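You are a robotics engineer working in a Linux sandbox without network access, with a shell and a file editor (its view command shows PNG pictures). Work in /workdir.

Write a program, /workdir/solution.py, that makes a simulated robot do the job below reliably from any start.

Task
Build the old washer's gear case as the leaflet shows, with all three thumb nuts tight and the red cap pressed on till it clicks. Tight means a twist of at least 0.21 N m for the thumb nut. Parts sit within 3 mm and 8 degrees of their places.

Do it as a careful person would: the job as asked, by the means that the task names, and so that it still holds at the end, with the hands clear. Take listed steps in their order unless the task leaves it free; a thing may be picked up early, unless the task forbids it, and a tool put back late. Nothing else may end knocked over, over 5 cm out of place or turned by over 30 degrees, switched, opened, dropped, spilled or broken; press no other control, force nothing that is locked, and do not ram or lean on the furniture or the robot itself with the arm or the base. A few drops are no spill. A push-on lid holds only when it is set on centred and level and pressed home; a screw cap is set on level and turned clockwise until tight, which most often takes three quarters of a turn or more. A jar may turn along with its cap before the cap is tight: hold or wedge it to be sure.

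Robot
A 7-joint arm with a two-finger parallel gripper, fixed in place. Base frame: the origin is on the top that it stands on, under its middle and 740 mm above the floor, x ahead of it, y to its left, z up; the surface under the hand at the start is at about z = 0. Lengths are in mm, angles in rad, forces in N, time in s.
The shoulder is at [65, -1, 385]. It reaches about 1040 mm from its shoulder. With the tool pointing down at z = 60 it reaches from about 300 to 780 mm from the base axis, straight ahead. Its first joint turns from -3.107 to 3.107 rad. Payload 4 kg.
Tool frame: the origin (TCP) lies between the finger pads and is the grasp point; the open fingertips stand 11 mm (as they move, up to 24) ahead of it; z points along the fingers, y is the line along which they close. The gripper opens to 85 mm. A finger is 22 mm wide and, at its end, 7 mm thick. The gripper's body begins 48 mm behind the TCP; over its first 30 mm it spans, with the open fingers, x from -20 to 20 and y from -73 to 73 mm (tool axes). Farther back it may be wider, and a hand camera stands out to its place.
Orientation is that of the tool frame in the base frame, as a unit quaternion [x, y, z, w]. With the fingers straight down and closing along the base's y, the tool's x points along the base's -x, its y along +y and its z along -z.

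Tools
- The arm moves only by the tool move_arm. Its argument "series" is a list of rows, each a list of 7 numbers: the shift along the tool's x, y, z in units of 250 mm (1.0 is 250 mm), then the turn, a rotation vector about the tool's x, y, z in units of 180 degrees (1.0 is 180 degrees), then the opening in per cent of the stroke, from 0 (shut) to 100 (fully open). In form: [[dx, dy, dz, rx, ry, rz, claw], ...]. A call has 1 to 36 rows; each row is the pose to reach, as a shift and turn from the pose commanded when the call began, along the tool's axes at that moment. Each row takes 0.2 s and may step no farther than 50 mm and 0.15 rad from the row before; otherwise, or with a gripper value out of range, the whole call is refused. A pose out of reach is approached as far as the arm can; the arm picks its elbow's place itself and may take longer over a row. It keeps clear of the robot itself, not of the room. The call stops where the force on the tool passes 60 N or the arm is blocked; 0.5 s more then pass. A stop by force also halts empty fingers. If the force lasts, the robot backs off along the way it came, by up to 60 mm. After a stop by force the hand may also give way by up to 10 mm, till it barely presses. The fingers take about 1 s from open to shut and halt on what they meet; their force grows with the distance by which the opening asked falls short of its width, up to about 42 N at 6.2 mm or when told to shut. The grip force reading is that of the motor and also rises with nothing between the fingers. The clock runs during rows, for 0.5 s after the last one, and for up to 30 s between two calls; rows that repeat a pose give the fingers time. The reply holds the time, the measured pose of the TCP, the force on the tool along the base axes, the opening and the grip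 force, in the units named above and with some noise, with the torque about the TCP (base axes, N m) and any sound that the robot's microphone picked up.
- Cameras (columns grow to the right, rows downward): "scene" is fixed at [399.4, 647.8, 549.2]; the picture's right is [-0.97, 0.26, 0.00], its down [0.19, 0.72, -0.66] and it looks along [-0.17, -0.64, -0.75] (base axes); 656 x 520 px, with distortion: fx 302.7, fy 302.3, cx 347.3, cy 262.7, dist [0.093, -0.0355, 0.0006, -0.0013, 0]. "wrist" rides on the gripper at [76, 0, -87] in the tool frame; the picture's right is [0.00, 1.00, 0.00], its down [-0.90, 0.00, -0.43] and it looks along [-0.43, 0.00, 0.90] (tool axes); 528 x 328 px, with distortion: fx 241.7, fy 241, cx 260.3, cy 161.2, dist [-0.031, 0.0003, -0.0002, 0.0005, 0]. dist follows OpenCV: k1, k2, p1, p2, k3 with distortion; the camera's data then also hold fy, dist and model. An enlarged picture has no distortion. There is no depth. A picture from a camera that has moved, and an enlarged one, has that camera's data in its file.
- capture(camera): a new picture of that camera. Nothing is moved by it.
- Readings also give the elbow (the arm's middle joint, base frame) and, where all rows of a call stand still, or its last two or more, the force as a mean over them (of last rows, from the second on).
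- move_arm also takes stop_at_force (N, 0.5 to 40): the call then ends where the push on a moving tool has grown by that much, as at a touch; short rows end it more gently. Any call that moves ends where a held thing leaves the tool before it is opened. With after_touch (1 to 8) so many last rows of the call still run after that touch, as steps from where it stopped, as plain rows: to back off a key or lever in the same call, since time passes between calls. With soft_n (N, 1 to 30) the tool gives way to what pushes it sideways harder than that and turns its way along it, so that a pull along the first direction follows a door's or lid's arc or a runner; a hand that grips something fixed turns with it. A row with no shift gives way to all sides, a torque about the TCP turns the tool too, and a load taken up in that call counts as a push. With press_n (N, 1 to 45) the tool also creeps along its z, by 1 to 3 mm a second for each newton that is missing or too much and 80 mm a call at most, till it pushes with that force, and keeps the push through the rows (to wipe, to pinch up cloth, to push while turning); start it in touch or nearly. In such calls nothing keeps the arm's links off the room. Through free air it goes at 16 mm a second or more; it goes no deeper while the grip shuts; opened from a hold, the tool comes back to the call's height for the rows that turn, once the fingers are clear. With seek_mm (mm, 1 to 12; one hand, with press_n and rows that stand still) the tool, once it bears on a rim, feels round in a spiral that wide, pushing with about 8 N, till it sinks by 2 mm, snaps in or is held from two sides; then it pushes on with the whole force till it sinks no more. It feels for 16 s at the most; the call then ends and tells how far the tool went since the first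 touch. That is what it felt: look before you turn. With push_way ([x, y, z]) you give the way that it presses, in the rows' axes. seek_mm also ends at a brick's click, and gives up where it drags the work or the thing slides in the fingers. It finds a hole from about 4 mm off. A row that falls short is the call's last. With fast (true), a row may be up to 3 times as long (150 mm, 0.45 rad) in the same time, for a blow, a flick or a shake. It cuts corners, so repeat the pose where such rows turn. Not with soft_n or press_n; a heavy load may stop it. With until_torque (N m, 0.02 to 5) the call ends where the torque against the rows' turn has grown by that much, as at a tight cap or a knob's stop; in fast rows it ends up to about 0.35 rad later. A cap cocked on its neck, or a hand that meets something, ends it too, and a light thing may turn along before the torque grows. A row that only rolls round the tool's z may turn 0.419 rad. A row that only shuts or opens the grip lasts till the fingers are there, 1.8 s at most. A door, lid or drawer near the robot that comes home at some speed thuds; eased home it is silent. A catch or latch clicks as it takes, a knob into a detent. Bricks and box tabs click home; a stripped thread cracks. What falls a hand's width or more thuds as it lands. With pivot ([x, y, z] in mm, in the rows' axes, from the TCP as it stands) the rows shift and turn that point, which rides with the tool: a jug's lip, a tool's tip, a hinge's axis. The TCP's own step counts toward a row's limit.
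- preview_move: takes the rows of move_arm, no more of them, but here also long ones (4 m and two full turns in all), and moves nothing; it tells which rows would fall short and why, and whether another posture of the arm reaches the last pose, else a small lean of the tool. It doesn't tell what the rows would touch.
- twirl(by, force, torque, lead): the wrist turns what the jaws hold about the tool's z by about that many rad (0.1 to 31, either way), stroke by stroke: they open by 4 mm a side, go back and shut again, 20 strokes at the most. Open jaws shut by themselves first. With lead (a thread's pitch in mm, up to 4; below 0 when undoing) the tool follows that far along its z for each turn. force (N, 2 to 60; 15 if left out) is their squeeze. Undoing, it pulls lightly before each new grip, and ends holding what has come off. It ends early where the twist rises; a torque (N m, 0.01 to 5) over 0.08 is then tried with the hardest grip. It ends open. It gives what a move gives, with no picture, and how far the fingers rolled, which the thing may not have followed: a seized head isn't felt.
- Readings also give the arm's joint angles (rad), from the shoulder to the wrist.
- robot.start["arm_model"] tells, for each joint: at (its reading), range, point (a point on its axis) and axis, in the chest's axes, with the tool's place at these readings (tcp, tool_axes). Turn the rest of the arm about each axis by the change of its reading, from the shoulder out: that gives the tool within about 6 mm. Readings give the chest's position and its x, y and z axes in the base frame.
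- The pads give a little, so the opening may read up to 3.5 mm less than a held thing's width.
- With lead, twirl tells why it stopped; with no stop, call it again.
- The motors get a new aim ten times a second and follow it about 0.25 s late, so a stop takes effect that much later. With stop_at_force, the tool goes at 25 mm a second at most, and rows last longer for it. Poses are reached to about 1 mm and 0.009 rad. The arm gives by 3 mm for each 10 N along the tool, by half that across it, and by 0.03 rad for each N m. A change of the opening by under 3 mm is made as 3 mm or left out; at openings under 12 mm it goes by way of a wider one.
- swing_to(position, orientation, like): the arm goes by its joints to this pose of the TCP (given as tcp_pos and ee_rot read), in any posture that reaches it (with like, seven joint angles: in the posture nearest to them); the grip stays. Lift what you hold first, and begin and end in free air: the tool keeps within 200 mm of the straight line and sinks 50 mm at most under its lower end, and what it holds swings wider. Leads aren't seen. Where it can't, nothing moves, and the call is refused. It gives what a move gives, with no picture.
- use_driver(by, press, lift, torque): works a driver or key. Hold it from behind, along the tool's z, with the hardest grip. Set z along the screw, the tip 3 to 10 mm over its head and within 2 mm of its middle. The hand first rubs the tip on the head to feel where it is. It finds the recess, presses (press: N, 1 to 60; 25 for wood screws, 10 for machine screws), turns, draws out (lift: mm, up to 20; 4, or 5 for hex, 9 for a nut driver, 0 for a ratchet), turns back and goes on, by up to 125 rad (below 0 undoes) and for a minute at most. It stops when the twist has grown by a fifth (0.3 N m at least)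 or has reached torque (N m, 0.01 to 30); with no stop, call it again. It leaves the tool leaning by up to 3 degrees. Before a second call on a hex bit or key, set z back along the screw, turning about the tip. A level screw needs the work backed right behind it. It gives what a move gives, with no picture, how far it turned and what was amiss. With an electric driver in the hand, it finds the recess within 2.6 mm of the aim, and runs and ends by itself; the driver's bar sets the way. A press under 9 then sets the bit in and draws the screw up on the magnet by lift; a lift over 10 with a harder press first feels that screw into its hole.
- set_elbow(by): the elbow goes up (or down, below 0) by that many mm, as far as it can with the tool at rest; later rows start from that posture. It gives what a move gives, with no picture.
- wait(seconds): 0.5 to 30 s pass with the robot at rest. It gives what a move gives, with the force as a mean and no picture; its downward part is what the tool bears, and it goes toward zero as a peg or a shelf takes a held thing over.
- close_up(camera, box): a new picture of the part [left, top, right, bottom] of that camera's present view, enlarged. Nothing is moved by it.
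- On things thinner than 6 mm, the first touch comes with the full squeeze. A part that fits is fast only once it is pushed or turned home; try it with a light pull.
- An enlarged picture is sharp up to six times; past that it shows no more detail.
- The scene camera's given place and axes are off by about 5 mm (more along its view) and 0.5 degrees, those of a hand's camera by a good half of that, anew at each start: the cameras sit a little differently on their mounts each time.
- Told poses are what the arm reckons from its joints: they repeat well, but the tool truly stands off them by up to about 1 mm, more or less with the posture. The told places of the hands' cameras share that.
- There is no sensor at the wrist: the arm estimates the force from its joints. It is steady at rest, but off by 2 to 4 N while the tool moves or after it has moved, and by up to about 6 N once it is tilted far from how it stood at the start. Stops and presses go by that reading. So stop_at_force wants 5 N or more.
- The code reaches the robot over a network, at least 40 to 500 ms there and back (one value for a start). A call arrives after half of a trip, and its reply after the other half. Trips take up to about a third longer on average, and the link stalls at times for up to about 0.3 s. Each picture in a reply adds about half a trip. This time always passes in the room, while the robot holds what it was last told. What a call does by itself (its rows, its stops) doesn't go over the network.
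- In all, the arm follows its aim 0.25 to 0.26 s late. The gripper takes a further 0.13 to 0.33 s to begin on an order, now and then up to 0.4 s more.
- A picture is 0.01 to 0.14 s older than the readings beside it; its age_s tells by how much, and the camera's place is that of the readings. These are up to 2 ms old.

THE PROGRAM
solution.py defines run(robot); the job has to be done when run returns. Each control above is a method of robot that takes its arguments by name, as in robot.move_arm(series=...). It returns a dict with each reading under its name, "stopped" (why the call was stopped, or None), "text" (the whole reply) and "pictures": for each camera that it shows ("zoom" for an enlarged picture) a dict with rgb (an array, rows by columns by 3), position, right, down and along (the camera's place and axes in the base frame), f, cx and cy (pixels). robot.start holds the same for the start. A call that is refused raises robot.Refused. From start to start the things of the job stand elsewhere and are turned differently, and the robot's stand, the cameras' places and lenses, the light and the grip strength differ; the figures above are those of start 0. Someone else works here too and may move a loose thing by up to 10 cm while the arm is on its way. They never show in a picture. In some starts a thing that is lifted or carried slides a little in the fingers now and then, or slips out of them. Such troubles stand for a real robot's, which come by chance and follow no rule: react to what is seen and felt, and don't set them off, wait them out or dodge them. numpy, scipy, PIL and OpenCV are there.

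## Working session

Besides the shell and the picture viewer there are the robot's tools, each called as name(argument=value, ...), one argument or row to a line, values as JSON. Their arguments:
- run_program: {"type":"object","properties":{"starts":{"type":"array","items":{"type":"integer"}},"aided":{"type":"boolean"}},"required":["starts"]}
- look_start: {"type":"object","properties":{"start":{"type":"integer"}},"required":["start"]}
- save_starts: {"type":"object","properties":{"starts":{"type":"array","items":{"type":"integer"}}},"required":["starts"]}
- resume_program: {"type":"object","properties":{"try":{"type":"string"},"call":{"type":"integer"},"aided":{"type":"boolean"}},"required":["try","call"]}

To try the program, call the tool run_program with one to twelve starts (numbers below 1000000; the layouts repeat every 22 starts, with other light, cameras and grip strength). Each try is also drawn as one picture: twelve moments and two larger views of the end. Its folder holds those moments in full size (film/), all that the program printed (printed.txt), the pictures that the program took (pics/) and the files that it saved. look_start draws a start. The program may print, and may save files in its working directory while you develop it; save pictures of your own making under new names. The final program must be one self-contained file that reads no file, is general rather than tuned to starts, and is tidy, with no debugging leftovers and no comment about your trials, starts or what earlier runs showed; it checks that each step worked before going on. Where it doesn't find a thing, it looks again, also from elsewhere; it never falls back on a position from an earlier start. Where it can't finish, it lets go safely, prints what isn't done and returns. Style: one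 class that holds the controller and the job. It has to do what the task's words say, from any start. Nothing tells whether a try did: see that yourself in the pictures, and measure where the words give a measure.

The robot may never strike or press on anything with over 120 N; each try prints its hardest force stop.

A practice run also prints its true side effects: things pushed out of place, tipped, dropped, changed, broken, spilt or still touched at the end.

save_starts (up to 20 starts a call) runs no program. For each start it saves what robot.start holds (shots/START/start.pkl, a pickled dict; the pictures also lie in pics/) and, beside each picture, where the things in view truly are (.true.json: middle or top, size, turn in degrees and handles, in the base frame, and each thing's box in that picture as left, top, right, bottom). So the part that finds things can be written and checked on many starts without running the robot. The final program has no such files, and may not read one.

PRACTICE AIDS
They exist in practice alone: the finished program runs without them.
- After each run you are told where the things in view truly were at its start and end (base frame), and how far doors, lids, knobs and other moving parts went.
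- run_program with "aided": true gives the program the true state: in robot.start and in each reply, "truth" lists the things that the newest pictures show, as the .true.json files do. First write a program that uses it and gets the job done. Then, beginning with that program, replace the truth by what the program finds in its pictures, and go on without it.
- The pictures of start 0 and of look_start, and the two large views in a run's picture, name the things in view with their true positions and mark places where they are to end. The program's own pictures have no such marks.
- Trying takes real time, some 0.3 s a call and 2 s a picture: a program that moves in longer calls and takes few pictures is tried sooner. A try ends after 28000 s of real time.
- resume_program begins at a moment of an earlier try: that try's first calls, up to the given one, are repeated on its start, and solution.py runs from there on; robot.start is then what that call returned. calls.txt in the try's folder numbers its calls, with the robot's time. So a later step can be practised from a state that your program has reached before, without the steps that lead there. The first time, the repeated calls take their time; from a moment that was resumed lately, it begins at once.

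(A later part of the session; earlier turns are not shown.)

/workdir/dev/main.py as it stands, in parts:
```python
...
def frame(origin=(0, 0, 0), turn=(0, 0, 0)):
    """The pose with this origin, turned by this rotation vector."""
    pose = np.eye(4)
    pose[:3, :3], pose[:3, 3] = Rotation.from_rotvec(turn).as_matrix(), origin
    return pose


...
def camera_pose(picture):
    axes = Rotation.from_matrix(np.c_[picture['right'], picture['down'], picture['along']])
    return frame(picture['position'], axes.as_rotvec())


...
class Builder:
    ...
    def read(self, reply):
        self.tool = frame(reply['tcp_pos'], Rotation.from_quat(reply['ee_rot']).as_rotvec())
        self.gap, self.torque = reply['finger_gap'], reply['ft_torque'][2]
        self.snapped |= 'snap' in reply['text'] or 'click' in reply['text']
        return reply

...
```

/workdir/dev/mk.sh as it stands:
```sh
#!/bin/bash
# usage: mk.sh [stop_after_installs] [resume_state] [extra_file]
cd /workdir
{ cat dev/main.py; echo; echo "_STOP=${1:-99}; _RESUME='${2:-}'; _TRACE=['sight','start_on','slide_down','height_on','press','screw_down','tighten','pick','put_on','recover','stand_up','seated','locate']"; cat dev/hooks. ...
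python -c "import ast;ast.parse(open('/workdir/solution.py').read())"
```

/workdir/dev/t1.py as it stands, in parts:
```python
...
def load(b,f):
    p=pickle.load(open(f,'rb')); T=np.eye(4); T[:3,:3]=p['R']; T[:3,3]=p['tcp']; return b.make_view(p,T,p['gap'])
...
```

```bash
cd /workdir && sed -n 420,800p dev/main.py
```

```text
        edges = ridge * tensor / (power + noise)
        told = camera_pose(picture)
        return SimpleNamespace(
            told=told, camera=told @ self.mount, f=picture['f'], tool=tool, gap=gap,
            centre=picture['cx'] + 1j * picture['cy'], slopes=slopes, noise=noise, blurred={},
            edges=np.dstack([edges.real, edges.imag]).astype(np.float32),
            hues=hues(picture['rgb']))

    @staticmethod
    def project(view, points):
        local = (points - view.camera[:3, 3]) @ view.camera[:3, :3]
        return view.centre + view.f * (local[..., 0] + 1j * local[..., 1]) / local[..., 2]

    def in_sight(self, view, name, pose, points):
        """Which of a part's own points are hidden neither by itself nor by the fingers."""
        body = np.zeros((900, 900), np.uint8)
        corners = np.array(KINDS[name].section)[:, :2] * 10
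        cv2.fillPoly(body, [corners.round().astype(np.int32) + (0, 20)], 1)
        body = cv2.erode(body, np.ones((5, 5)))
        rays = apply(np.linalg.inv(pose), view.camera[:3, 3]) - points
        rays /= np.linalg.norm(rays, axis=1, keepdims=True)
        way = points[:, None] + rays[:, None] * np.geomspace(.5, 90, 40)[:, None]
        cells = np.stack([way[..., 2] * 10 + 20, np.hypot(way[..., 0], way[..., 1]) * 10])
        hidden = body[tuple(cells.round().clip(0, 899).astype(int))] > 0
        x, y, z = apply(np.linalg.inv(view.tool) @ pose, way).transpose(2, 0, 1)
        behind, aside = fingertip(view.gap) - z, abs(y) - view.gap / 2
        hidden |= (abs(x) < 12) & (behind > -1) & (aside > -.3) & (aside < 9 + .7 * behind)
        pixels = self.project(view, apply(pose, points))
        rows, columns = view.edges.shape[:2]
        return (~hidden.any(1) & (abs(pixels.real - columns / 2) < columns / 2 - 3)
                & (abs(pixels.imag - rows / 2) < rows / 2 - 3))

    def outline(self, view, name, pose):
        """Points, directions and weights of the edges that a part shows, in its own frame."""
        section = KINDS[name].section
        rims = [(UP * z, r, weight) for r, z, weight in section if weight]
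        if name == 'cover':
            rims += [(ear * STUD_CIRCLE + UP * EAR_TOP, r, 1)
                     for ear in level(spaced(3)) for r in EAR_RIMS]
        pieces = []
        for centre, r, weight in rims:
            angles = spaced(int(np.clip(4 * r, 28, 90)))
            pieces.append(np.c_[centre + r * level(angles), level(angles + np.pi / 2),
                                np.full(len(angles), weight)])
        eye = apply(np.linalg.inv(pose), view.camera[:3, 3])
        for (r, low, _), (r_above, high, _) in zip(section, section[1:]):
            if r == r_above and high > low + 12 and np.hypot(*eye[:2]) > 2 * r:
                grazing = np.arccos(r / np.hypot(*eye[:2])) * np.array([-1, 1])
                pieces += [np.r_[r * side + UP * z, UP, .5][None]
                           for side in level(np.arctan2(eye[1], eye[0]) + grazing)
                           for z in np.linspace(low + 2, high - 2, 12)]
        edge = np.vstack(pieces)
        edge = edge[self.in_sight(view, name, pose, edge[:, :3])]
        return edge[:, :3], edge[:, 3:6], edge[:, 6]

    def normals(self, view, pose, points, directions):
        along = (self.project(view, apply(pose, points + .1 * directions))
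                 - self.project(view, apply(pose, points)))
        return 1j * along / (abs(along) + 1e-9)

    def match(self, view, pose, outline, shifts, blur):
        """How well the picture's edges follow the outline (about 0 to 1) at each shift."""
        points, directions, weights = outline
        if not len(points) or not len(shifts):
            return np.zeros(len(shifts))
        blur = round(max(blur, 1.) * 4) / 4
        if blur not in view.blurred:
            view.blurred[blur] = cv2.GaussianBlur(view.edges, (0, 0), blur) * blur * 2.5
        wanted = self.normals(view, pose, points, directions) ** 2
        scores = []
        for some in np.array_split(shifts, len(shifts) // 2000 + 1):
            seen = sample(view.blurred[blur], self.project(view, apply(pose, points) + some[:, None]))
            agree = (seen[..., 0] * wanted.real + seen[..., 1] * wanted.imag).clip(-.5, 1)
            scores.append(agree @ weights / max(weights.sum(), 20))
        return np.concatenate(scores)

    def fit(self, view, name, guesses, span, rise=0., axes=(), tries=5, doubt=0.):
        """The pose that best explains the picture near one of the guesses, and its score.

        It may lie `span` to the side and `rise` higher or lower, and may turn about `axes`;
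        each millimetre away from the first guess counts `doubt` against it.
        """
        ray = top(Thing(name, guesses[0])) - view.camera[:3, 3]
        distance, ray = np.linalg.norm(ray), ray / ray[2]
        scale, leverage = view.f / distance, .6 * distance / max(radius(name), height(name) / 3)

        def peaks(poses, span, step, reach, count):
            lift = step * leverage
            lifts = np.arange(-int(reach / lift + .5), int(reach / lift + .5) + 1) * lift
            shifts = square(span, step)[:, :, None] + lifts[:, None] * ray
            scores = np.array([self.match(view, pose, self.outline(view, name, pose),
                                          shifts.reshape(-1, 3), .6 * step * scale) for pose in poses])
            scores = scores.reshape(-1, *shifts.shape[:3])
            cells = np.argwhere(scores == maximum_filter(scores, 3))
            cells = cells[np.argsort(-scores[tuple(cells.T)])[:count]]
            return [frame(shifts[tuple(cell[1:])]) @ poses[cell[0]] for cell in cells]

        coarse, results = max(span / 7, .1), []
        starts = [(pose, coarse) for pose in peaks(guesses, span, coarse, rise, tries)]
        for pose, step in starts + [(guesses[0], .6)] * (doubt > 0):
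            while step * scale > 1.2:
                pose, = peaks([pose], 1.5 * step, step / 3, min(rise, 1.5 * step * leverage), 1)
                step /= 3
            pose = self.polish(view, name, pose, [ray * rise], axes)
            score = self.match(view, pose, self.outline(view, name, pose), np.zeros((1, 3)), 1)[0]
            results.append((score - doubt * np.linalg.norm((pose - guesses[0])[:3, 3]), pose, score))
        return max(results, key=lambda result: result[0])[1:]

    def polish(self, view, name, pose, slides, axes):
        """Move the outline onto the nearest edges, to a fraction of a pixel."""
        points, directions, weights = self.outline(view, name, pose)
        if len(points) < 10:
            return pose
        slides = np.vstack([np.eye(3)[:2] * 10, slides])
        turns = np.reshape(axes, (-1, 3))
        pivot, ticks = top(Thing(name, pose)), np.arange(-3, 3.1, .5)

        def moved(x):
            return frame(x[:3] @ slides) @ turned(pose, x[3:] @ turns, pivot)

        x = np.zeros(3 + len(turns))
        for _ in range(3):
            across = self.normals(view, moved(x), points, directions)[:, None]
            start = self.project(view, apply(moved(x), points))
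            line = start[:, None] + across * ticks
            slope = (sample(view.slopes[0], line) * across.real[..., None]
                     + sample(view.slopes[1], line) * across.imag[..., None])
            power = (slope ** 2).sum(2)
            peaks = (power[:, 1:-1] >= power[:, :-2]) & (power[:, 1:-1] > power[:, 2:])
            peak = (peaks * power[:, 1:-1] * np.exp(-.4 * ticks[1:-1] ** 2)).argmax(1) + 1
            before, at, after = (np.sqrt(power[np.arange(len(peak)), peak + k]) for k in (-1, 0, 1))
            fraction = (.5 * (before - after) / np.minimum(before - 2 * at + after, -1e-9)).clip(-1, 1)
            found = start + across[:, 0] * (ticks[peak] + .5 * fraction)
            trust = np.sqrt(weights * peaks.any(1) * at ** 2 / (at ** 2 + view.noise))

            def misses(x):
                off = (self.project(view, apply(moved(x), points)) - found) * across[:, 0].conj()
                return np.r_[trust * off.real, x]

            x = least_squares(misses, x, loss='cauchy', f_scale=.5, max_nfev=8).x
        return moved(x)

    def tint(self, view, name, pose):
        """The shares of a part's surface, and of a rim round it, that show the part's colour."""
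        corners, spokes = np.array(KINDS[name].section)[:, :2], level(spaced(24))
        eye = apply(np.linalg.inv(pose), view.camera[:3, 3])
        points, areas = [], []
        for (r, z), (dr, dz) in zip((corners[1:] + corners[:-1]) / 2, np.diff(corners, axis=0)):
            points.append(r * spokes + UP * z)
            areas.append(r * ((dz * spokes - dr * UP) @ eye).clip(0))
        points, areas = np.vstack(points), np.concatenate(areas)
        areas = areas * self.in_sight(view, name, pose, points)
        body = np.vstack([(r + 2.5) * spokes + UP * z for r, z in corners])
        body = self.project(view, apply(pose, body))
        rim = body[cv2.convexHull(np.c_[body.real, body.imag].astype(np.float32),
                                  returnPoints=False).ravel()]
        inside, outside = (is_colour(sample(view.hues, pixels[None])[0], KINDS[name].colour)
                           for pixels in (self.project(view, apply(pose, points)), rim))
        return inside @ areas / (areas.sum() + 1e-6), outside.mean()

    def judge(self, view, name, pose, score):
        """A fitted part as a Thing, with how like it looks in outline and colour together."""
        inside, outside = self.tint(view, name, pose)
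        return Thing(name, pose, score * (1 + inside - outside) / 2 * (inside > .25))

    def fit_tilted(self, view, name, guesses, span, rise):
        """Like fit, for a part whose axis may point anywhere near that of a guess."""
        pose, score = self.fit(view, name, guesses, span, rise, tries=2)
        for step in (.14, .07, .03):
            guesses = [turned(pose, pose[:3, :3] @ turn, middle(Thing(name, pose)))
                       for turn in square(step, step).reshape(-1, 3)]
            pose, score = self.fit(view, name, guesses, 3, min(rise, 5), .1 * pose[:3, :2].T, 1)
        return pose, score

    def candidates(self, view, name, spot, span, fallen=False):
        """Parts of this kind that may stand round the spot or, if fallen, lie there anyhow."""
        poses = [resting(name, turn, spot) for turn in (attitudes(name) if fallen else [0 * UP])]
        shifts = square(span, 2.5)
        scale = view.f / np.linalg.norm(spot - view.camera[:3, 3])
        coloured = is_colour(view.hues, KINDS[name].colour).astype(np.float32)
        coloured = cv2.blur(coloured, (int(2 * radius(name) * scale) + 1,) * 2)
        likely = sample(coloured, self.project(view, shifts + middle(Thing(name, poses[0])))) > .12
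        scores = np.zeros((len(poses), *likely.shape))
        for pose, layer in zip(poses, scores):
            points, directions, weights = self.outline(view, name, pose)
            crisp = np.flatnonzero(weights > (.1 if fallen else .5))[::2]
            outline = points[crisp], directions[crisp], weights[crisp]
            layer[likely] = self.match(view, pose, outline, shifts[likely], 1.5 * scale)
        best = scores.max(0)
        peaks = np.argwhere((best == maximum_filter(best, 5)) & (best > .16))
        count, found = 7 if radius(name) < 20 else 2, []
        for row, column in sorted(peaks, key=lambda peak: -best[tuple(peak)])[:6 * count]:
            nearby = scores[:, max(row - 1, 0):row + 2, max(column - 1, 0):column + 2].max((1, 2))
            guesses = [frame(shifts[row, column]) @ poses[k] for k in np.argsort(-nearby)[:4]]
            guess = Thing(name, guesses[0])
            known = fallen and any(np.linalg.norm(middle(guess) - middle(other)) < 8
                                   for other in self.built + self.loose if other.name == name)
            if len(found) == count or known or self.tint(view, *guess[:2])[0] < .3:
                continue
            if name == 'cover':
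                guesses = [guess.pose @ frame(turn=UP * a) for a in np.arange(0, 2.09, .07)]
            fitted = (self.fit_tilted(view, name, guesses, 4, 12) if fallen
                      else self.fit(view, name, guesses, 3, 15 * (name == 'base'), tries=1))
            found.append(self.judge(view, name, *fitted))
        return found

    # ------------------------------------------------------------------ finding things

    def find_mat(self):
        """Find the green mat that the job is laid out on, in the scene camera's picture."""
        picture, cells = self.robot.start['pictures']['scene'], square(1000, 8)
        for swing in (.7, -1.4, None):
            local = apply(np.linalg.inv(camera_pose(picture)), cells)
            rays = (local[..., 0] + 1j * local[..., 1]) / local[..., 2].clip(1)
            spread = abs(rays) ** 2
            rays *= 1 + picture['dist'][0] * spread + picture['dist'][1] * spread ** 2
            green = is_colour(hues(picture['rgb']), GREEN).astype(np.uint8)
            pixels = picture['f'] * rays + picture['cx'] + 1j * picture['cy']
            mask = sample(green, pixels) * (spread < 2.5)
            mask = cv2.morphologyEx(mask, cv2.MORPH_OPEN, np.ones((3, 3)))
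            mask = cv2.morphologyEx(mask, cv2.MORPH_CLOSE, np.ones((9, 9)))
            _, labels, stats, _ = cv2.connectedComponentsWithStats(mask)
            areas = stats[1:, cv2.CC_STAT_AREA] * 8 ** 2
            if areas.max(initial=0) > 250 ** 2:
                break
            if swing is None:
                raise RuntimeError('the mat was not found')
            aside = apply(frame(turn=UP * swing), self.goal[:3])
            self.move(np.r_[aside, self.goal[3] + swing, 0])
            picture = self.robot.capture(camera='scene')['pictures']['scene']
        mat = cells[labels == areas.argmax() + 1, :2]
        centre, size, degrees = cv2.minAreaRect(mat.astype(np.float32))
        across = np.radians(degrees) + np.pi / 2 * (size[0] > size[1])
        self.front = wrapped(across, np.arctan2(centre[1], centre[0]), np.pi)
        self.mat, self.mat_size = frame((*centre, 0), UP * self.front), np.sort(size)
        behind, along = np.mgrid[0:300:20, -500:500:20].reshape(2, -1)
        self.backdrop = apply(self.mat, np.c_[-min(size) / 2 - behind, along, 1.2 * behind])

    def tiles(self, margin):
        """Spots whose pictures together cover the mat and a margin round it."""
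        extent = self.mat_size + 2 * margin
        rows, columns = (((np.arange(n) + .5) / n - .5) * length for length, n
                         in zip(extent, np.ceil(extent / (320, 290)).astype(int)))
        spots = [apply(self.mat, (x, y, 0)) for y in columns for x in rows]
        first, last = (np.linalg.norm(spots[k] - self.tool[:3, 3]) for k in (0, -1))
        return spots[::-1] if last < first else spots

    def overview(self, spot, turn=0., above=285.):
        """A picture from high up of the mat round the spot."""
        spot, yaw = np.r_[spot[:2], self.floor], self.front + turn
        stance = np.r_[spot + 20 * level(yaw) + above * UP, yaw, 0]
        while np.linalg.norm(stance[:2] - self.shoulder[:2]) > 400 and not self.reaches(stance):
            stance[:2] += .02 * (self.shoulder - spot)[:2]
        self.opening = STROKE
        self.travel(stance)
        return self.look(spot, above / 1.9)

    def take_stock(self, view, spot):
        """Enter the upright parts that the view shows round the spot, in place of those known."""
        spot = np.r_[spot[:2], self.floor]
        self.loose = [thing for thing in self.loose if np.linalg.norm(middle(thing) - spot) > 130]
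        wanted = [name for name in PARTS if self.count(name, self.built) < COUNTS[name]]
        self.enter([thing for name in wanted for thing in self.candidates(view, name, spot, 175)])

    def enter(self, found):
        """Add to the loose parts; where two claim the same room, keep the likelier one."""
        found, self.loose = found + self.loose, []
        for thing in sorted(found, key=lambda thing: -thing.likeness - radius(thing.name) / 150):
            others = self.built + self.loose
            if (thing.likeness > .33 and self.count(thing.name, others) < COUNTS[thing.name]
                    and not any(overlap(thing, other) for other in others)):
                self.loose.append(thing)

    @staticmethod
    def count(name, things):
        return sum(thing.name == name for thing in things)

    def survey(self):
        """Find the base, measure it, and list the parts."""
        self.find_mat()
        for margin in (0, 0, 120):
            try:
                views = [(self.overview(spot), spot) for spot in self.tiles(margin)]
                found = [thing for view, spot in views
                         for thing in self.candidates(view, 'base', spot, 175)
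                         if thing.likeness > .3]
                if not found:
                    raise Setback('it was not found')
                self.measure_base(max(found, key=lambda thing: thing.likeness).pose[:3, 3])
                break
            except Setback as setback:
                print(f'base: {setback}')
                self.rise_to(max(self.goal[2], 200))
        else:
            raise RuntimeError('the base could not be measured')
        for view, spot in views:
            view.camera = view.told @ self.mount
            self.take_stock(view, spot)

    @staticmethod
    def pegs(layout):
        """Post, pins and studs for a layout (x, y, z of the base, pins' and studs' heading)."""
        plate = layout[:3] + UP * PLATE
        pins = plate + PIN_CIRCLE * level(spaced(4, layout[3]))
        studs = plate + STUD_CIRCLE * level(spaced(3, layout[4]))
        return [Thing(name, frame(foot)) for name, feet
                in (('post', [plate]), ('pin', pins), ('stud', studs)) for foot in feet]

    def heading(self, view, name, plate, circle, count):
        """The turn of a circle of equal pegs round the base's middle."""
        pose, nearby = frame(plate), square(4, .8).reshape(-1, 3)
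        points, directions, weights = self.outline(view, name, pose)
        crisp, angles = weights == 1, spaced(180)
        shifts = (circle * level(angles)[:, None] + nearby).reshape(-1, 3)
        outline = points[crisp], directions[crisp], weights[crisp]
        scores = self.match(view, pose, outline, shifts, 1)
        return angles[scores.reshape(count, 180 // count, -1).max(2).sum(0).argmax()]

    def measure_base(self, foot):
        """Measure the base's pegs and the camera's seat together, from views and one touch."""
        views = []
        for aside, above, turn in ((70, 190, 0), (0, 135, -1.57), (0, 135, 0), (0, 135, 1.57)):
            place = foot + aside * level(self.front + np.pi / 2) + above * UP
            self.move(np.r_[place, self.front + turn, 0])
            views.append(self.look(foot + UP * np.array([[PLATE], [75]]), STUD_CIRCLE + 12))
        foot = self.fit(views[2], 'base', [frame(foot)], 10, rise=12)[0][:3, 3]
        layout = np.r_[foot, self.heading(views[2], 'pin', foot + UP * PLATE, PIN_CIRCLE, 4),
                       self.heading(views[2], 'stud', foot + UP * PLATE, STUD_CIRCLE, 3)]
        layout = self.adjust(views, layout, 8, 20)
        post = top(self.pegs(layout)[0])
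        self.opening = 0
        between_pins = wrapped(layout[3] + np.pi / 4, self.front, np.pi / 2)
        self.move(np.r_[post[:2], self.goal[2], between_pins, 0])
        self.rise_to(post[2] + 16 + fingertip(0))
        for _ in range(3):
            self.rise_to(post[2] - 16 + fingertip(0), step=3, guard=7)
            touched = self.tool[2, 3]
            self.rise_to(touched - 3, free=False)
            if self.tool[2, 3] > touched - 1.2:
                break
        else:
            raise Setback('its post was not felt')
        layout[2] += self.tool[2, 3] - fingertip(0) - post[2]
        self.rise_to(foot[2] + 135)
        layout = self.adjust(views, self.adjust(views, layout, 6, .05), 2, .05)
        self.floor = layout[2]
        self.built = [Thing('base', frame(layout[:3], UP * layout[4]))] + self.pegs(layout)

    def adjust(self, views, layout, span, height_doubt):
        """Fit the layout and the camera's seat to where the pegs' tops appear in the views."""
        sightings = []
        for view in views:
            for index, peg in enumerate(self.pegs(layout)):
                pose, score = self.fit(view, peg.name, [peg.pose], span, tries=1)
                if score > .3:
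                    seen = self.project(view, top(Thing(peg.name, pose)))
                    sightings.append((view, index, seen))
        if len(sightings) < 14:
            raise Setback('its pins were not seen well enough')

        def misses(x):
            self.mount = frame(x[5:8], x[8:])
            tops = [top(peg) for peg in self.pegs(x[:5])]
            for view in views:
                view.camera = view.told @ self.mount
            off = np.array([self.project(view, tops[k]) - seen for view, k, seen in sightings])
            return np.r_[off.real, off.imag, (x[2] - layout[2]) / height_doubt,
                         x[5:8] / 10, x[8:] / .016]

        best = least_squares(misses, np.r_[layout, np.zeros(6)], loss='soft_l1', f_scale=.4,
                             x_scale=[1, 1, 1, .02, .02, 1, 1, 1, .01, .01, .01]).x
        misses(best)
        return best[:5]

    def search(self, name):
        """Look for a missing part where it was last seen, then all over the mat, then beyond."""
        base = self.built[0].pose[:3, 3]
        looks = [(self.last_seen, 0., 285.), (self.last_seen, -1.3, 200.), (base, 1.3, 200.)]
        looks += [(spot, 0., 285.) for spot in self.tiles(0)]
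        if not self.count(name, self.loose):
            looks += [(spot, 0., 285.) for spot in self.tiles(130)]
```

```bash
cd /workdir && sed -n 800,1180p dev/main.py
```

```text
            looks += [(spot, 0., 285.) for spot in self.tiles(130)]
        for spot, turn, above in looks:
            spot, view = np.r_[spot[:2], self.floor], self.overview(spot, turn, above)
            if above > 250:
                self.take_stock(view, spot)
            if self.count(name, self.built + self.loose) == COUNTS[name]:
                return
            found = self.candidates(view, name, spot, .6 * above, fallen=True)
            if np.linalg.norm(spot - base) < 200:
                for z in (PLATE, 36, 58):
                    found += self.candidates(view, name, base + UP * z, 85, fallen=True)
            self.enter(found)
            if self.count(name, self.built + self.loose) == COUNTS[name]:
                return

    def locate(self, thing):
        """Look closely at a loose part and return it as it is seen now."""
        name, (x, y, z) = thing.name, middle(thing)
        self.opening = min(2 * radius(name), KINDS[name].width + 12) + 6
        hover = [(cost + 60 * lean, np.r_[x, y, z + 20, yaw, lean])
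                 for cost, yaw in self.yaws() for lean in np.arange(6) * .07]
        self.travel(min((choice for choice in hover if self.reaches(choice[1] + (0, 0, 90, 0, 0))),
                        key=lambda choice: choice[0], default=hover[72])[1])
        view = self.look(surface(thing), 12)
        spins = np.radians([0, -2, 2, -4, 4, -6, 6]) if name == 'cover' else [0]
        guesses = [thing.pose @ frame(turn=UP * spin) for spin in spins]
        pose, score = self.fit(view, name, guesses, 11, 12, [.1 * UP] * (name == 'cover'))
        if thing.pose[2, 2] < 1 or score < .42:
            anyhow = [frame(middle(thing), turn) @ frame(-UP * height(name) / 2)
                      for turn in attitudes(name) if radius(name) < 30]
            others = [self.fit_tilted(view, name, some, 11, 16) for some in (guesses, anyhow) if some]
            pose, score = max([(pose, score + .05 * (pose[2, 2] == 1)), *others],
                              key=lambda fitted: fitted[1])
        lift = surface(Thing(name, pose))[:, 2].min() - self.floor
        seen = self.judge(view, name, pose, score)
        if lift < -4 or seen.likeness < .27 or any(overlap(seen, other) for other in self.built):
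            self.last_seen = middle(thing)
            return None
        ray = top(seen) - view.camera[:3, 3]
        return seen._replace(pose=frame(-ray * lift / ray[2] * (lift < 3.5)) @ pose)

    # ------------------------------------------------------------------ handling parts

    def grasps(self, thing):
        """(cost, stance) for the ways in which the fingers can close on a part."""
        kind, axis, tall = KINDS[thing.name], thing.pose[:3, 2], height(thing.name)
        standing, ground = axis[2] > .8, surface(thing)[:, 2].min()
        waist = tall - kind.depth / 2 if tall > 30 and axis[2] > -.5 else min(8, tall / 2)
        for cost, yaw in self.yaws(210):
            across = level(yaw + np.pi / 2)
            if abs(axis @ across) > (.15 if standing else .07):
                continue
            for lean in np.arange(LEANS[0], LEANS[1], .07):
                slant = wrapped(lean + np.arctan2(axis @ level(yaw), axis[2]))
                ahead = np.sin(lean) * level(yaw) - np.cos(lean) * UP
                if standing and -.15 < slant < .4:
                    tips = top(thing) + (thing.name == 'ring') * RING_WALL * across
                    tips += level(yaw) * np.tan(slant) * kind.depth / 2
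                    tips -= axis * (kind.depth - 8 * abs(slant))
                    awkward = 60 * abs(slant) + 60 * max(0, -slant)
                elif not standing:
                    tips = apply(thing.pose, UP * waist) + 7 * ahead
                    tips[2] = max(tips[2], ground + 1.5 + 11 * abs(np.sin(lean)))
                    awkward = 250 * abs(slant - np.clip(slant, *LEANS)) + 20 * abs(lean)
                else:
                    continue
                stance = np.r_[tips - ahead * fingertip(kind.width), yaw, lean]
                again = sum((abs(stance - other) < (20, 20, 20, .4, .2)).all() for other in self.tried)
                yield cost + awkward + 30 * again, stance

    def pick(self, name):
        """Take the part of this kind that lies nearest to the base."""
        if self.count(name, self.built + self.loose) < COUNTS[name]:
            self.search(name)
        if not self.count(name, self.loose):
            raise Setback('it was not found')
        thing = min((thing for thing in self.loose if thing.name == name),
                    key=lambda thing: np.linalg.norm(middle(thing) - middle(self.built[0])))
        seen = self.locate(thing)
        self.loose = [other for other in self.loose if other is not thing]
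        if not seen:
            raise Setback('it is no longer where it was')
        self.loose.append(seen)
        standing = seen.pose[2, 2] > .8
        width = KINDS[name].width if standing else 2 * radius(name)
        self.opening = width + 10
        stance = self.roomiest(self.grasps(seen), self.opening, seen)
        self.tried.append(stance)
        self.travel(stance)
        self.move(stance, step=5, guard=10)
        if self.tool[2, 3] > stance[2] + 2.5:
            raise Setback('the fingers met something beside it')
        self.grip(0)
        if not KINDS[name].width - 3.5 < self.gap < width + 3.5:
            raise Setback('the fingers did not close on it')
        self.loose.pop()
        self.held, self.snapped = Thing(name, np.linalg.inv(self.tool) @ seen.pose), False
        self.held.pose[1, 3] += (name == 'ring') * RING_WALL - middle(self.held)[1]

    def in_hand(self):
        """The held part in the base frame."""
        return Thing(self.held.name, self.tool @ self.held.pose)

    def foot(self):
        return self.in_hand().pose[:3, 3]

    def slant(self):
        """The lean of the hand in which the held part is upright."""
        return np.arctan2(self.held.pose[0, 2], -self.held.pose[2, 2])

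    def stance_for(self, foot, yaw):
        """The stance in which the held part stands upright with its foot at this point."""
        stance = np.r_[0, 0, 0, yaw, self.slant()]
        stance[:3] = foot - (tool_pose(stance) @ self.held.pose)[:3, 3]
        return stance

    def measure_held(self, view):
        """Measure how the part sits between the fingers; False if it is not seen there."""
        name, expected = self.in_hand()[:2]
        forward, across = self.tool[:3, :2].T
        tips = apply(self.tool, UP * (fingertip(self.gap) - 3))
        axes = [.1 * across] + {'cover': [.1 * UP], 'ring': [.1 * forward]}.get(name, [])
        droops = np.arange(0, .2, .025) if name == 'ring' else [0]
        guesses = [turned(expected, forward * droop, tips) for droop in droops]
        pose, score = self.fit(view, name, guesses, 6, 6, axes, doubt=.015)
        if score < .5:
            guesses = [turned(expected, across * a, tips) for a in np.arange(-12, 13) * .04]
            other, better = self.fit(view, name, guesses, 12, 12, axes)
            if better > score + .07:
                pose, score = other, better
        if score > .25:
            self.held = Thing(name, np.linalg.inv(self.tool) @ pose)
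        return score > .25

    def let_go(self):
        """Take the load off the arm, open the fingers a little and rise clear of the part."""
        self.rise_to(max(self.tool[2, 3] - 1, self.goal[2]), free=False)
        part = self.in_hand()
        self.grip(self.gap + 6)
        self.held, self.last_seen = None, middle(part)
        self.rise_to(max(surface(part)[:, 2].max() + 36, self.clear_height(self.goal)))
        return part

    def set_down(self):
        """Put the held part on a free spot of the mat, as upright as the hand's lean allows."""
        self.withdraw()
        self.measure_held(self.look(surface(self.in_hand()), 12))
        name, lean = self.held.name, np.clip(self.slant(), *LEANS)
        spots = square(self.mat_size[1] / 2, 30).reshape(-1, 3)
        spots = spots[(abs(spots[:, :2]) < self.mat_size / 2 - radius(name) - 10).all(1)]
        spots = apply(self.mat, spots)
        taken = np.vstack([surface(thing) for thing in self.built + self.loose])[::3, :2]
        rooms = [np.linalg.norm(taken - spot[:2], axis=1).min() - radius(name) for spot in spots]
        costs = 3 * (45 - np.array(rooms)).clip(0)
        costs += np.linalg.norm(spots - self.tool[:3, 3], axis=1) / 20
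        choices = []
        for cost, yaw in self.yaws(180, 30):
            part = Thing(name, tool_pose(np.r_[0, 0, 0, yaw, lean]) @ self.held.pose)
            offset = np.r_[-middle(part)[:2], self.floor - surface(part)[:, 2].min()]
            choices += [(cost + costs[k], np.r_[spots[k] + offset, yaw, lean])
                        for k in np.argsort(costs)[:25]]
        stance = self.roomiest(choices, self.gap + 6)
        self.travel(stance)
        self.move(stance - (0, 0, 2, 0, 0), step=5, guard=8)
        self.loose.append(self.let_go())

    def yaw_for(self, seat):
        """The yaw in which to put the held part on its seat."""
        yaws = self.yaws()
        if self.held.name == 'cover':
            ear = (tool_pose(self.stance_for(seat[:3, 3], 0)) @ self.held.pose)[:3, 0]
            turn = np.arctan2(seat[1, 0], seat[0, 0]) - np.arctan2(ear[1], ear[0])
            return wrapped(turn, self.front, 2 * np.pi / 3)
        choices = [(cost, self.stance_for(seat[:3, 3], yaw)) for cost, yaw in yaws]
        return self.roomiest(choices, self.gap + 6)[3]

    def sight(self, seat, peg, entry):
        """Bring the held part over its peg and measure both; the seat follows the peg."""
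        name, target = self.held.name, np.r_[seat[:2, 3], entry]
        stance = self.stance_for(target + 14 * UP, self.yaw_for(seat))
        if radius(name) < 30:
            lift = max(self.clear_height(stance) - stance[2], 0)
            ray = (tool_pose(stance) @ self.eye)[:3, 3] + lift * UP - target
            hidden = radius(name) + 9 - (lift + 14) * .8 * np.hypot(*ray[:2]) / ray[2]
            stance[:3] -= level(stance[3]) * max(hidden, 0)
        self.travel(stance)
        view = self.look(np.vstack([surface(self.in_hand()), target + 9 * level(spaced(4))]), 6)
        if not self.measure_held(view):
            self.set_down()
            raise Setback('it was not seen in the hand')
        if radius(name) < 30:
            tip = TIPS[peg.name]
            pose, score = self.fit(view, tip, [frame(target - UP * height(tip))], 5, doubt=.02)
            for known in [seat] + [thing.pose for thing in self.built]:
                known[:2, 3] += (pose[:2, 3] - target[:2]) * (score > .4)

    def start_on(self, target, yaw):
        """Lower the held part onto a peg's top; True if it has begun to slip over it."""
        for above in (7, 2):
            self.move(self.stance_for(target + above * UP, yaw))
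        self.move(self.stance_for(target - 4.5 * UP, yaw), step=3, free=False)
        return self.foot()[2] < target[2] - 1.2

    def slide_down(self, seat, yaw):
        """Lower the held part toward its seat, giving way to the peg; True if it got there."""
        for _ in range(6):
            before = self.foot()
            self.move(self.stance_for(np.r_[before[:2], seat[2, 3] - 2], yaw), step=4, guard=12)
            if self.foot()[2] < seat[2, 3] + 1.5:
                return True
            if self.foot()[2] > before[2] - .3:
                break
        return False

    def put_on(self, seat, peg, entry):
        """Put the held part on its peg, as far down as it goes in the fingers, and let go."""
        name = self.held.name
        for nudge in ((0, 0), (0, 0), (1.3, 0), (-1.3, 0), (0, 1.2), (0, -1.2), (2.5, 0), (-2.5, 0)):
            self.sight(seat, peg, entry)
            if not -.3 < self.slant() < .5:
                break
            yaw = self.yaw_for(seat) if name == 'cover' else self.goal[3]
            if not self.start_on(apply(frame((*seat[:2, 3], entry), UP * yaw), (*nudge, 0)), yaw):
                continue
            if name in PRESS_FITS:
                deeper = np.r_[self.foot()[:2], entry - 11]
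                self.move(self.stance_for(deeper, yaw), step=3, free=False)
            elif not self.slide_down(seat, yaw) and (radius(name) > 30 or self.foot()[2] > entry - 3):
                continue
            self.let_go()
            return
        self.set_down()
        raise Setback('it would not go on')

    def height_on(self, name, seat, entry):
        """How high over its seat a part sits on its peg, or None if it is not seen there."""
        guesses = [frame(UP * z) @ seat for z in np.arange(0, entry - seat[2, 3] + 3, 3)]
        for yaw in (self.goal[3], self.front + (1 if self.goal[3] < self.front else -1)):
            self.travel(np.r_[seat[:2, 3], entry + height(name) + 36, yaw, 0])
            view = self.look([seat[:3, 3], top(Thing(name, guesses[-1]))], radius(name) + 4)
            pose, score = self.fit(view, name, guesses, 2, 2, np.eye(3)[:2] * .1)
            if (score > .35 and self.tint(view, name, pose)[0] > .25 and pose[2, 2] > np.cos(.1)
                    and np.linalg.norm((pose - seat)[:2, 3]) < 3):
                return pose[2, 3] - seat[2, 3]
        return None

    def press(self, name, seat, above):
        """Push a part home with the fingertips, harder by steps; True if it went home."""
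        gap = 0 if name in ('cap', 'sun', 'bush') else 15
        home = top(Thing(name, seat)) + UP * fingertip(gap)
        yaw = self.roomiest([(cost, np.r_[home, yaw, 0]) for cost, yaw in self.yaws()], gap)[3]
        self.opening = gap
        self.move(np.r_[home[:2], self.goal[2], yaw, 0])
        self.grip(gap)
        self.rise_to(home[2] + above + 3)
        done, before = False, np.inf
        for beyond in (6, 11, 16, 20, 23):
            self.rise_to(home[2] - beyond, step=4, free=False)
            reached = self.tool[2, 3]
            done = self.snapped if name == 'cap' else before - .4 < reached < home[2] + 1.5
            if done:
                break
            before = reached
        self.rise_to(max(self.tool[2, 3] + 12, self.clear_height(self.goal)))
        return done

    def twist(self, steps):
        """The mean torque against some small clockwise steps of the hand."""
        readings = []
        for _ in range(steps):
            self.roll(.05)
            readings.append(self.torque)
        return np.mean(readings)

    def screw_down(self, seat, above):
        """Run a nut down its stud, stroke by stroke, and tighten it; True if it is tight."""
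        kind, swing = KINDS['nut'], 2.5
        home = top(Thing('nut', seat)) + UP * (fingertip(kind.width) - kind.depth)
        first, tight = self.azimuth(home) + swing, False
        self.opening = kind.width + 9
        self.roll(self.goal[3] - first)
        idle = self.twist(10)
        for _ in range(14):
            self.roll(self.goal[3] - first)
            self.move(np.r_[home + UP * above, first, 0])
            self.grip(0)
            if abs(self.gap - kind.width) > 3.5:
                raise Setback('the fingers did not close on it')
            met = self.roll(2 * swing - .4, sink=PITCH + .5, until_torque=TIGHT)
            above = max(0, above - PITCH * (first - self.goal[3]) / (2 * np.pi))
            tight = (met or not above) and self.twist(7) - idle > TIGHT
            self.grip(kind.width + 9)
            if tight:
                break
        self.withdraw()
        return tight

    def regroup(self):
        """After a setback: note whether the part is still held, and rise clear."""
        if self.held and self.gap < 5:
            self.held, self.last_seen = None, self.tool[:3, 3]
        if not self.held and self.gap > max(self.opening + 3, 5):
            self.grip(self.gap + 8)
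        self.withdraw()

    # ------------------------------------------------------------------ the job

    def install(self, name, seat, peg, entry=None):
        """Put one part in its place and make sure that it sits there."""
        entry = top(peg)[2] if entry is None else entry
        self.tried, self.last_seen = [], seat[:3, 3]
        handled = forced = False
        for _ in range(16):
            try:
                self.regroup()
                above = self.height_on(name, seat, entry) if handled and not self.held else None
                if above is None or (name == 'ring' and above > 2):
                    handled = forced = False
                    if not self.held:
                        self.pick(name)
                    if self.slant() < -.3 or self.slant() > .5 or self.gap > KINDS[name].width + 3.5:
                        self.set_down()
                    else:
                        handled = True
                        self.put_on(seat, peg, entry)
                elif name == 'nut' and not (forced and above < 2.4):
                    forced = self.screw_down(seat, above)
                elif (above > 2.4 if forced or name == 'ring' else above > 1.6 or name in PRESS_FITS):
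                    forced = self.press(name, seat, above)
                else:
                    self.built.append(Thing(name, seat))
                    return self.built[-1]
            except Setback as setback:
                print(f'{name}: {setback}')
                handled |= not self.count(name, self.loose)
        raise RuntimeError(f'the {name} could not be fitted')

    def build(self):
        """The leaflet's steps, in their order."""
        self.survey()
        base, post, *pegs = self.built
        self.install('bearing', over(post, 0), post)
        bushes = [self.install('bush', over(pin, 0), pin) for pin in pegs[:4]]
        for bush in bushes:
            self.install('planet', over(bush, 10), bush)
        sun = self.install('sun', over(post, height('bearing')), post)
        self.install('bearing', over(sun, 16), sun)
        ring = self.install('ring', over(base, PLATE), None, sun.pose[2, 3] + 16)
        cover = self.install('cover', over(ring, height('ring')), sun)
        for stud in pegs[4:]:
            self.install('nut', over(stud, height('ring') + EAR_TOP), stud)
        seal = self.install('seal', over(cover, height('cover')), sun)
        pulley = self.install('pulley', over(seal, height('seal')), sun)
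        self.install('cap', over(pulley, height('pulley')), sun)

    def finish(self):
        """Put down whatever is still held and take the hand well clear."""
        for _ in range(3):
            try:
                self.regroup()
                if self.held:
                    self.set_down()
                self.rise_to(max(self.goal[2], self.floor + 220))
                return
            except (Setback, self.robot.Refused) as trouble:
                print(f'While withdrawing: {trouble}')

    def run(self):
        try:
            self.build()
            print('The gear case is built: the thumb nuts are tight and the cap has clicked.')
        except (RuntimeError, Setback, self.robot.Refused) as trouble:
            left = {name: COUNTS[name] - self.count(name, self.built) for name in PARTS}
            listed = ', '.join(f'{count} {name}' for name, count in left.items() if count)
            print(f'Not finished: {trouble}. Still to be fitted: {listed}.')
        self.finish()


def run(robot):
    Builder(robot).run()
```

```bash
cd /workdir && dev/mk.sh 2 && echo ok
```

```text
ok
```

run_program(
  starts=[0,1],
)

```text
start 0: the program ran to its end; ended at 5 s after 2 calls; force stops 0; side effects: none; picture: runs/013_start0/film.png
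truly, at the start (base frame, mm): thrust bearing middle [478.0, 472.0, 20.0], turned -180.0 degrees; thrust bearing middle [528.0, 472.0, 20.0], turned -180.0 degrees; flanged bush middle [485.0, 415.0, 26.0], turned -180.0 degrees; planet gear middle [215.0, 465.0, 21.0], turned -180.0 degrees; flanged bush middle [540.0, 415.0, 26.0], turned -180.0 degrees; planet gear middle [153.0, 465.0, 21.0], turned -180.0 degrees; flanged bush middle [595.0, 415.0, 26.0], turned -180.0 degrees; planet gear middle [91.0, 465.0, 21.0], turned -180.0 degrees; flanged bush middle [650.0, 415.0, 26.0], turned -180.0 degrees; planet gear middle [29.0, 465.0, 21.0], turned -180.0 degrees; sun gear shaft middle [485.0, 340.0, 51.0], turned -180.0 degrees; ring gear middle [615.0, 298.0, 27.0], turned -180.0 degrees; gear case cover middle [160.0, 303.0, 19.0], turned 180.0 degrees; shaft seal middle [25.0, 270.0, 20.0], turned -180.0 degrees; belt pulley middle [28.0, 345.0, 16.0], turned -180.0 degrees; thumb nut middle [585.0, 472.0, 16.0], turned -180.0 degrees
truly, at the end (base frame, mm): thrust bearing middle [478.0, 472.0, 20.0], turned -180.0 degrees; thrust bearing middle [528.0, 472.0, 20.0], turned -180.0 degrees; flanged bush middle [485.0, 415.0, 26.0], turned -180.0 degrees; planet gear middle [215.0, 465.0, 21.0], turned -180.0 degrees; flanged bush middle [540.0, 415.0, 26.0], turned -180.0 degrees; planet gear middle [153.0, 465.0, 21.0], turned -180.0 degrees; flanged bush middle [595.0, 415.0, 26.0], turned -180.0 degrees; planet gear middle [91.0, 465.0, 21.0], turned -180.0 degrees; flanged bush middle [650.0, 415.0, 26.0], turned -180.0 degrees; planet gear middle [29.0, 465.0, 21.0], turned -180.0 degrees; sun gear shaft middle [485.0, 340.0, 51.0], turned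 -180.0 degrees; ring gear middle [615.0, 298.0, 27.0], turned -180.0 degrees; gear case cover middle [160.0, 303.0, 19.0], turned 180.0 degrees; shaft seal middle [25.0, 270.0, 20.0], turned -180.0 degrees; belt pulley middle [28.0, 345.0, 16.0], turned -180.0 degrees; thumb nut middle [585.0, 472.0, 16.0], turned -180.0 degrees
                 ~~~~~~~^^^^^^
  File "solution.py", line 702, in survey
    views = [(self.overview(spot), spot) for spot in self.tiles(margin)]
              ~~~~~~~~~~~~~^^^^^^
  File "solution.py", line 675, in overview
    return self.look(spot, above / 1.9)
           ~~~~~~~~~^^^^^^^^^^^^^^^^^^^
  File "solution.py", line 407, in look
    reply = self.read(self.robot.close_up(camera='wrist', box=box))
  File "solution.py", line 251, in read
    self.tool = frame(reply['tcp_pos'], Rotation.from_quat(reply['ee_rot']).as_rotvec())
                      ~~~~~^^^^^^^^^^^
KeyError: 'tcp_pos'

start 1: the program ran to its end; ended at 5 s after 2 calls; force stops 0; side effects: none; picture: runs/013_start1/film.png
truly, at the start (base frame, mm): thrust bearing middle [478.0, 472.0, 20.0], turned -180.0 degrees; thrust bearing middle [528.0, 472.0, 20.0], turned -180.0 degrees; flanged bush middle [485.0, 415.0, 26.0], turned -180.0 degrees; planet gear middle [215.0, 465.0, 21.0], turned -180.0 degrees; flanged bush middle [540.0, 415.0, 26.0], turned -180.0 degrees; planet gear middle [153.0, 465.0, 21.0], turned -180.0 degrees; flanged bush middle [595.0, 415.0, 26.0], turned -180.0 degrees; planet gear middle [91.0, 465.0, 21.0], turned -180.0 degrees; flanged bush middle [650.0, 415.0, 26.0], turned -180.0 degrees; planet gear middle [29.0, 465.0, 21.0], turned -180.0 degrees; sun gear shaft middle [485.0, 340.0, 51.0], turned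 -180.0 degrees; ring gear middle [615.0, 298.0, 27.0], turned -180.0 degrees; gear case cover middle [160.0, 303.0, 19.0], turned 180.0 degrees; shaft seal middle [25.0, 270.0, 20.0], turned -180.0 degrees; belt pulley middle [28.0, 345.0, 16.0], turned -180.0 degrees; thumb nut middle [585.0, 472.0, 16.0], turned -180.0 degrees
truly, at the end (base frame, mm): thrust bearing middle [478.0, 472.0, 20.0], turned -180.0 degrees; thrust bearing middle [528.0, 472.0, 20.0], turned -180.0 degrees; flanged bush middle [485.0, 415.0, 26.0], turned -180.0 degrees; planet gear middle [215.0, 465.0, 21.0], turned -180.0 degrees; flanged bush middle [540.0, 415.0, 26.0], turned -180.0 degrees; planet gear middle [153.0, 465.0, 21.0], turned -180.0 degrees; flanged bush middle [595.0, 415.0, 26.0], turned -180.0 degrees; planet gear middle [91.0, 465.0, 21.0], turned -180.0 degrees; flanged bush middle [650.0, 415.0, 26.0], turned -180.0 degrees; planet gear middle [29.0, 465.0, 21.0], turned -180.0 degrees; sun gear shaft middle [485.0, 340.0, 51.0], turned -180.0 degrees; ring gear middle [615.0, 298.0, 27.0], turned -180.0 degrees; gear case cover middle [160.0, 303.0, 19.0], turned 180.0 degrees; shaft seal middle [25.0, 270.0, 20.0], turned -180.0 degrees; belt pulley middle [28.0, 345.0, 16.0], turned -180.0 degrees; thumb nut middle [585.0, 472.0, 16.0], turned -180.0 degrees
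                 ~~~~~~~^^^^^^
  File "solution.py", line 702, in survey
    views = [(self.overview(spot), spot) for spot in self.tiles(margin)]
              ~~~~~~~~~~~~~^^^^^^
  File "solution.py", line 675, in overview
    return self.look(spot, above / 1.9)
           ~~~~~~~~~^^^^^^^^^^^^^^^^^^^
  File "solution.py", line 407, in look
    reply = self.read(self.robot.close_up(camera='wrist', box=box))
  File "solution.py", line 251, in read
    self.tool = frame(reply['tcp_pos'], Rotation.from_quat(reply['ee_rot']).as_rotvec())
                      ~~~~~^^^^^^^^^^^
KeyError: 'tcp_pos'
```

```bash
cd /workdir && grep -n "close_up" -A4 dev/main_v1.py; python - <<'E'
import pickle, numpy as np, sys, glob
sys.path.insert(0,'dev')
import main as m
from scipy.spatial.transform import Rotation
st=pickle.load(open('runs/012_start1/start.pk','rb'))
tool=m.frame(st['tcp_pos'],Rotation.from_quat(st['ee_rot']).as_rotvec())
eye=np.linalg.inv(tool)@m.camera_pose(st['pictures']['wrist'])
D=[]
for f in sorted(glob.glob('runs/012_start1/v*.pkl')):
    p=pickle.load(open(f,'rb'))
    T=np.eye(4);T[:3,:3]=p['R'];T[:3,3]=p['tcp']
    T2=m.camera_pose(p)@np.linalg.inv(eye)
    d=np.linalg.inv(T)@T2
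    D.append(np.r_[d[:3,3],Rotation.from_matrix(d[:3,:3]).as_rotvec()*1000])
D=np.array(D);print(D.mean(0).round(2),D.std(0).round(2),abs(D).max(0).round(2))
E
```

```text
341:        reply = self.robot.close_up(camera='wrist', box=box)
342-        return self.make_view(reply['pictures']['zoom'], self.tool, self.gap)
343-
344-    def make_view(self, picture, tool, gap):
345-        """A picture with its camera's pose and a map of its edges' directions."""
[ 0.36 -0.1   0.15 -0.26  0.59 -0.54] [0.2  0.2  0.2  0.75 0.79 0.98] [0.98 0.59 0.77 2.25 3.29 2.57]
```

```bash
cd /workdir && python - <<'E'
s=open('dev/main.py').read()
s=s.replace("""        reply = self.read(self.robot.close_up(camera='wrist', box=box))
""","""        reply = self.robot.close_up(camera='wrist', box=box)
""")
open('dev/main.py','w').write(s)
E
dev/mk.sh 2 && echo ok
```

```text
ok
```

run_program(
  starts=[0],
)

```text
start 0: the program ran to its end; ended at 107 s after 61 calls; force stops 0; side effects: none; picture: runs/014_start0/film.png
truly, at the start (base frame, mm): thrust bearing middle [478.0, 472.0, 20.0], turned -180.0 degrees; thrust bearing middle [528.0, 472.0, 20.0], turned -180.0 degrees; flanged bush middle [485.0, 415.0, 26.0], turned -180.0 degrees; planet gear middle [215.0, 465.0, 21.0], turned -180.0 degrees; flanged bush middle [540.0, 415.0, 26.0], turned -180.0 degrees; planet gear middle [153.0, 465.0, 21.0], turned -180.0 degrees; flanged bush middle [595.0, 415.0, 26.0], turned -180.0 degrees; planet gear middle [91.0, 465.0, 21.0], turned -180.0 degrees; flanged bush middle [650.0, 415.0, 26.0], turned -180.0 degrees; planet gear middle [29.0, 465.0, 21.0], turned -180.0 degrees; sun gear shaft middle [485.0, 340.0, 51.0], turned -180.0 degrees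; ring gear middle [615.0, 298.0, 27.0], turned -180.0 degrees; gear case cover middle [160.0, 303.0, 19.0], turned 180.0 degrees; shaft seal middle [25.0, 270.0, 20.0], turned -180.0 degrees; belt pulley middle [28.0, 345.0, 16.0], turned -180.0 degrees; thumb nut middle [585.0, 472.0, 16.0], turned -180.0 degrees
truly, at the end (base frame, mm): thrust bearing middle [350.0, 345.0, 27.0], turned -180.0 degrees; thrust bearing middle [528.0, 472.0, 20.0], turned -180.0 degrees; flanged bush middle [381.0, 345.0, 40.0], turned 135.0 degrees; planet gear middle [215.0, 465.0, 21.0], turned -180.0 degrees; flanged bush middle [540.0, 415.0, 26.0], turned -180.0 degrees; planet gear middle [153.0, 465.0, 21.0], turned -180.0 degrees; flanged bush middle [595.0, 415.0, 26.0], turned -180.0 degrees; planet gear middle [91.0, 465.0, 21.0], turned -180.0 degrees; flanged bush middle [650.0, 415.0, 26.0], turned -180.0 degrees; planet gear middle [29.0, 465.0, 21.0], turned -180.0 degrees; sun gear shaft middle [485.0, 340.0, 51.0], turned -180.0 degrees; ring gear middle [615.0, 298.0, 27.0], turned -180.0 degrees; gear case cover middle [160.0, 303.0, 19.0], turned -180.0 degrees; shaft seal middle [25.0, 270.0, 20.0], turned -180.0 degrees; belt pulley middle [28.0, 345.0, 16.0], turned -180.0 degrees; thumb nut middle [585.0, 472.0, 16.0], turned -180.0 degrees
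Not finished: dev stop. Still to be fitted: 1 bearing, 3 bush, 4 planet, 1 sun, 1 ring, 1 cover, 3 nut, 1 seal, 1 pulley, 1 cap.
```

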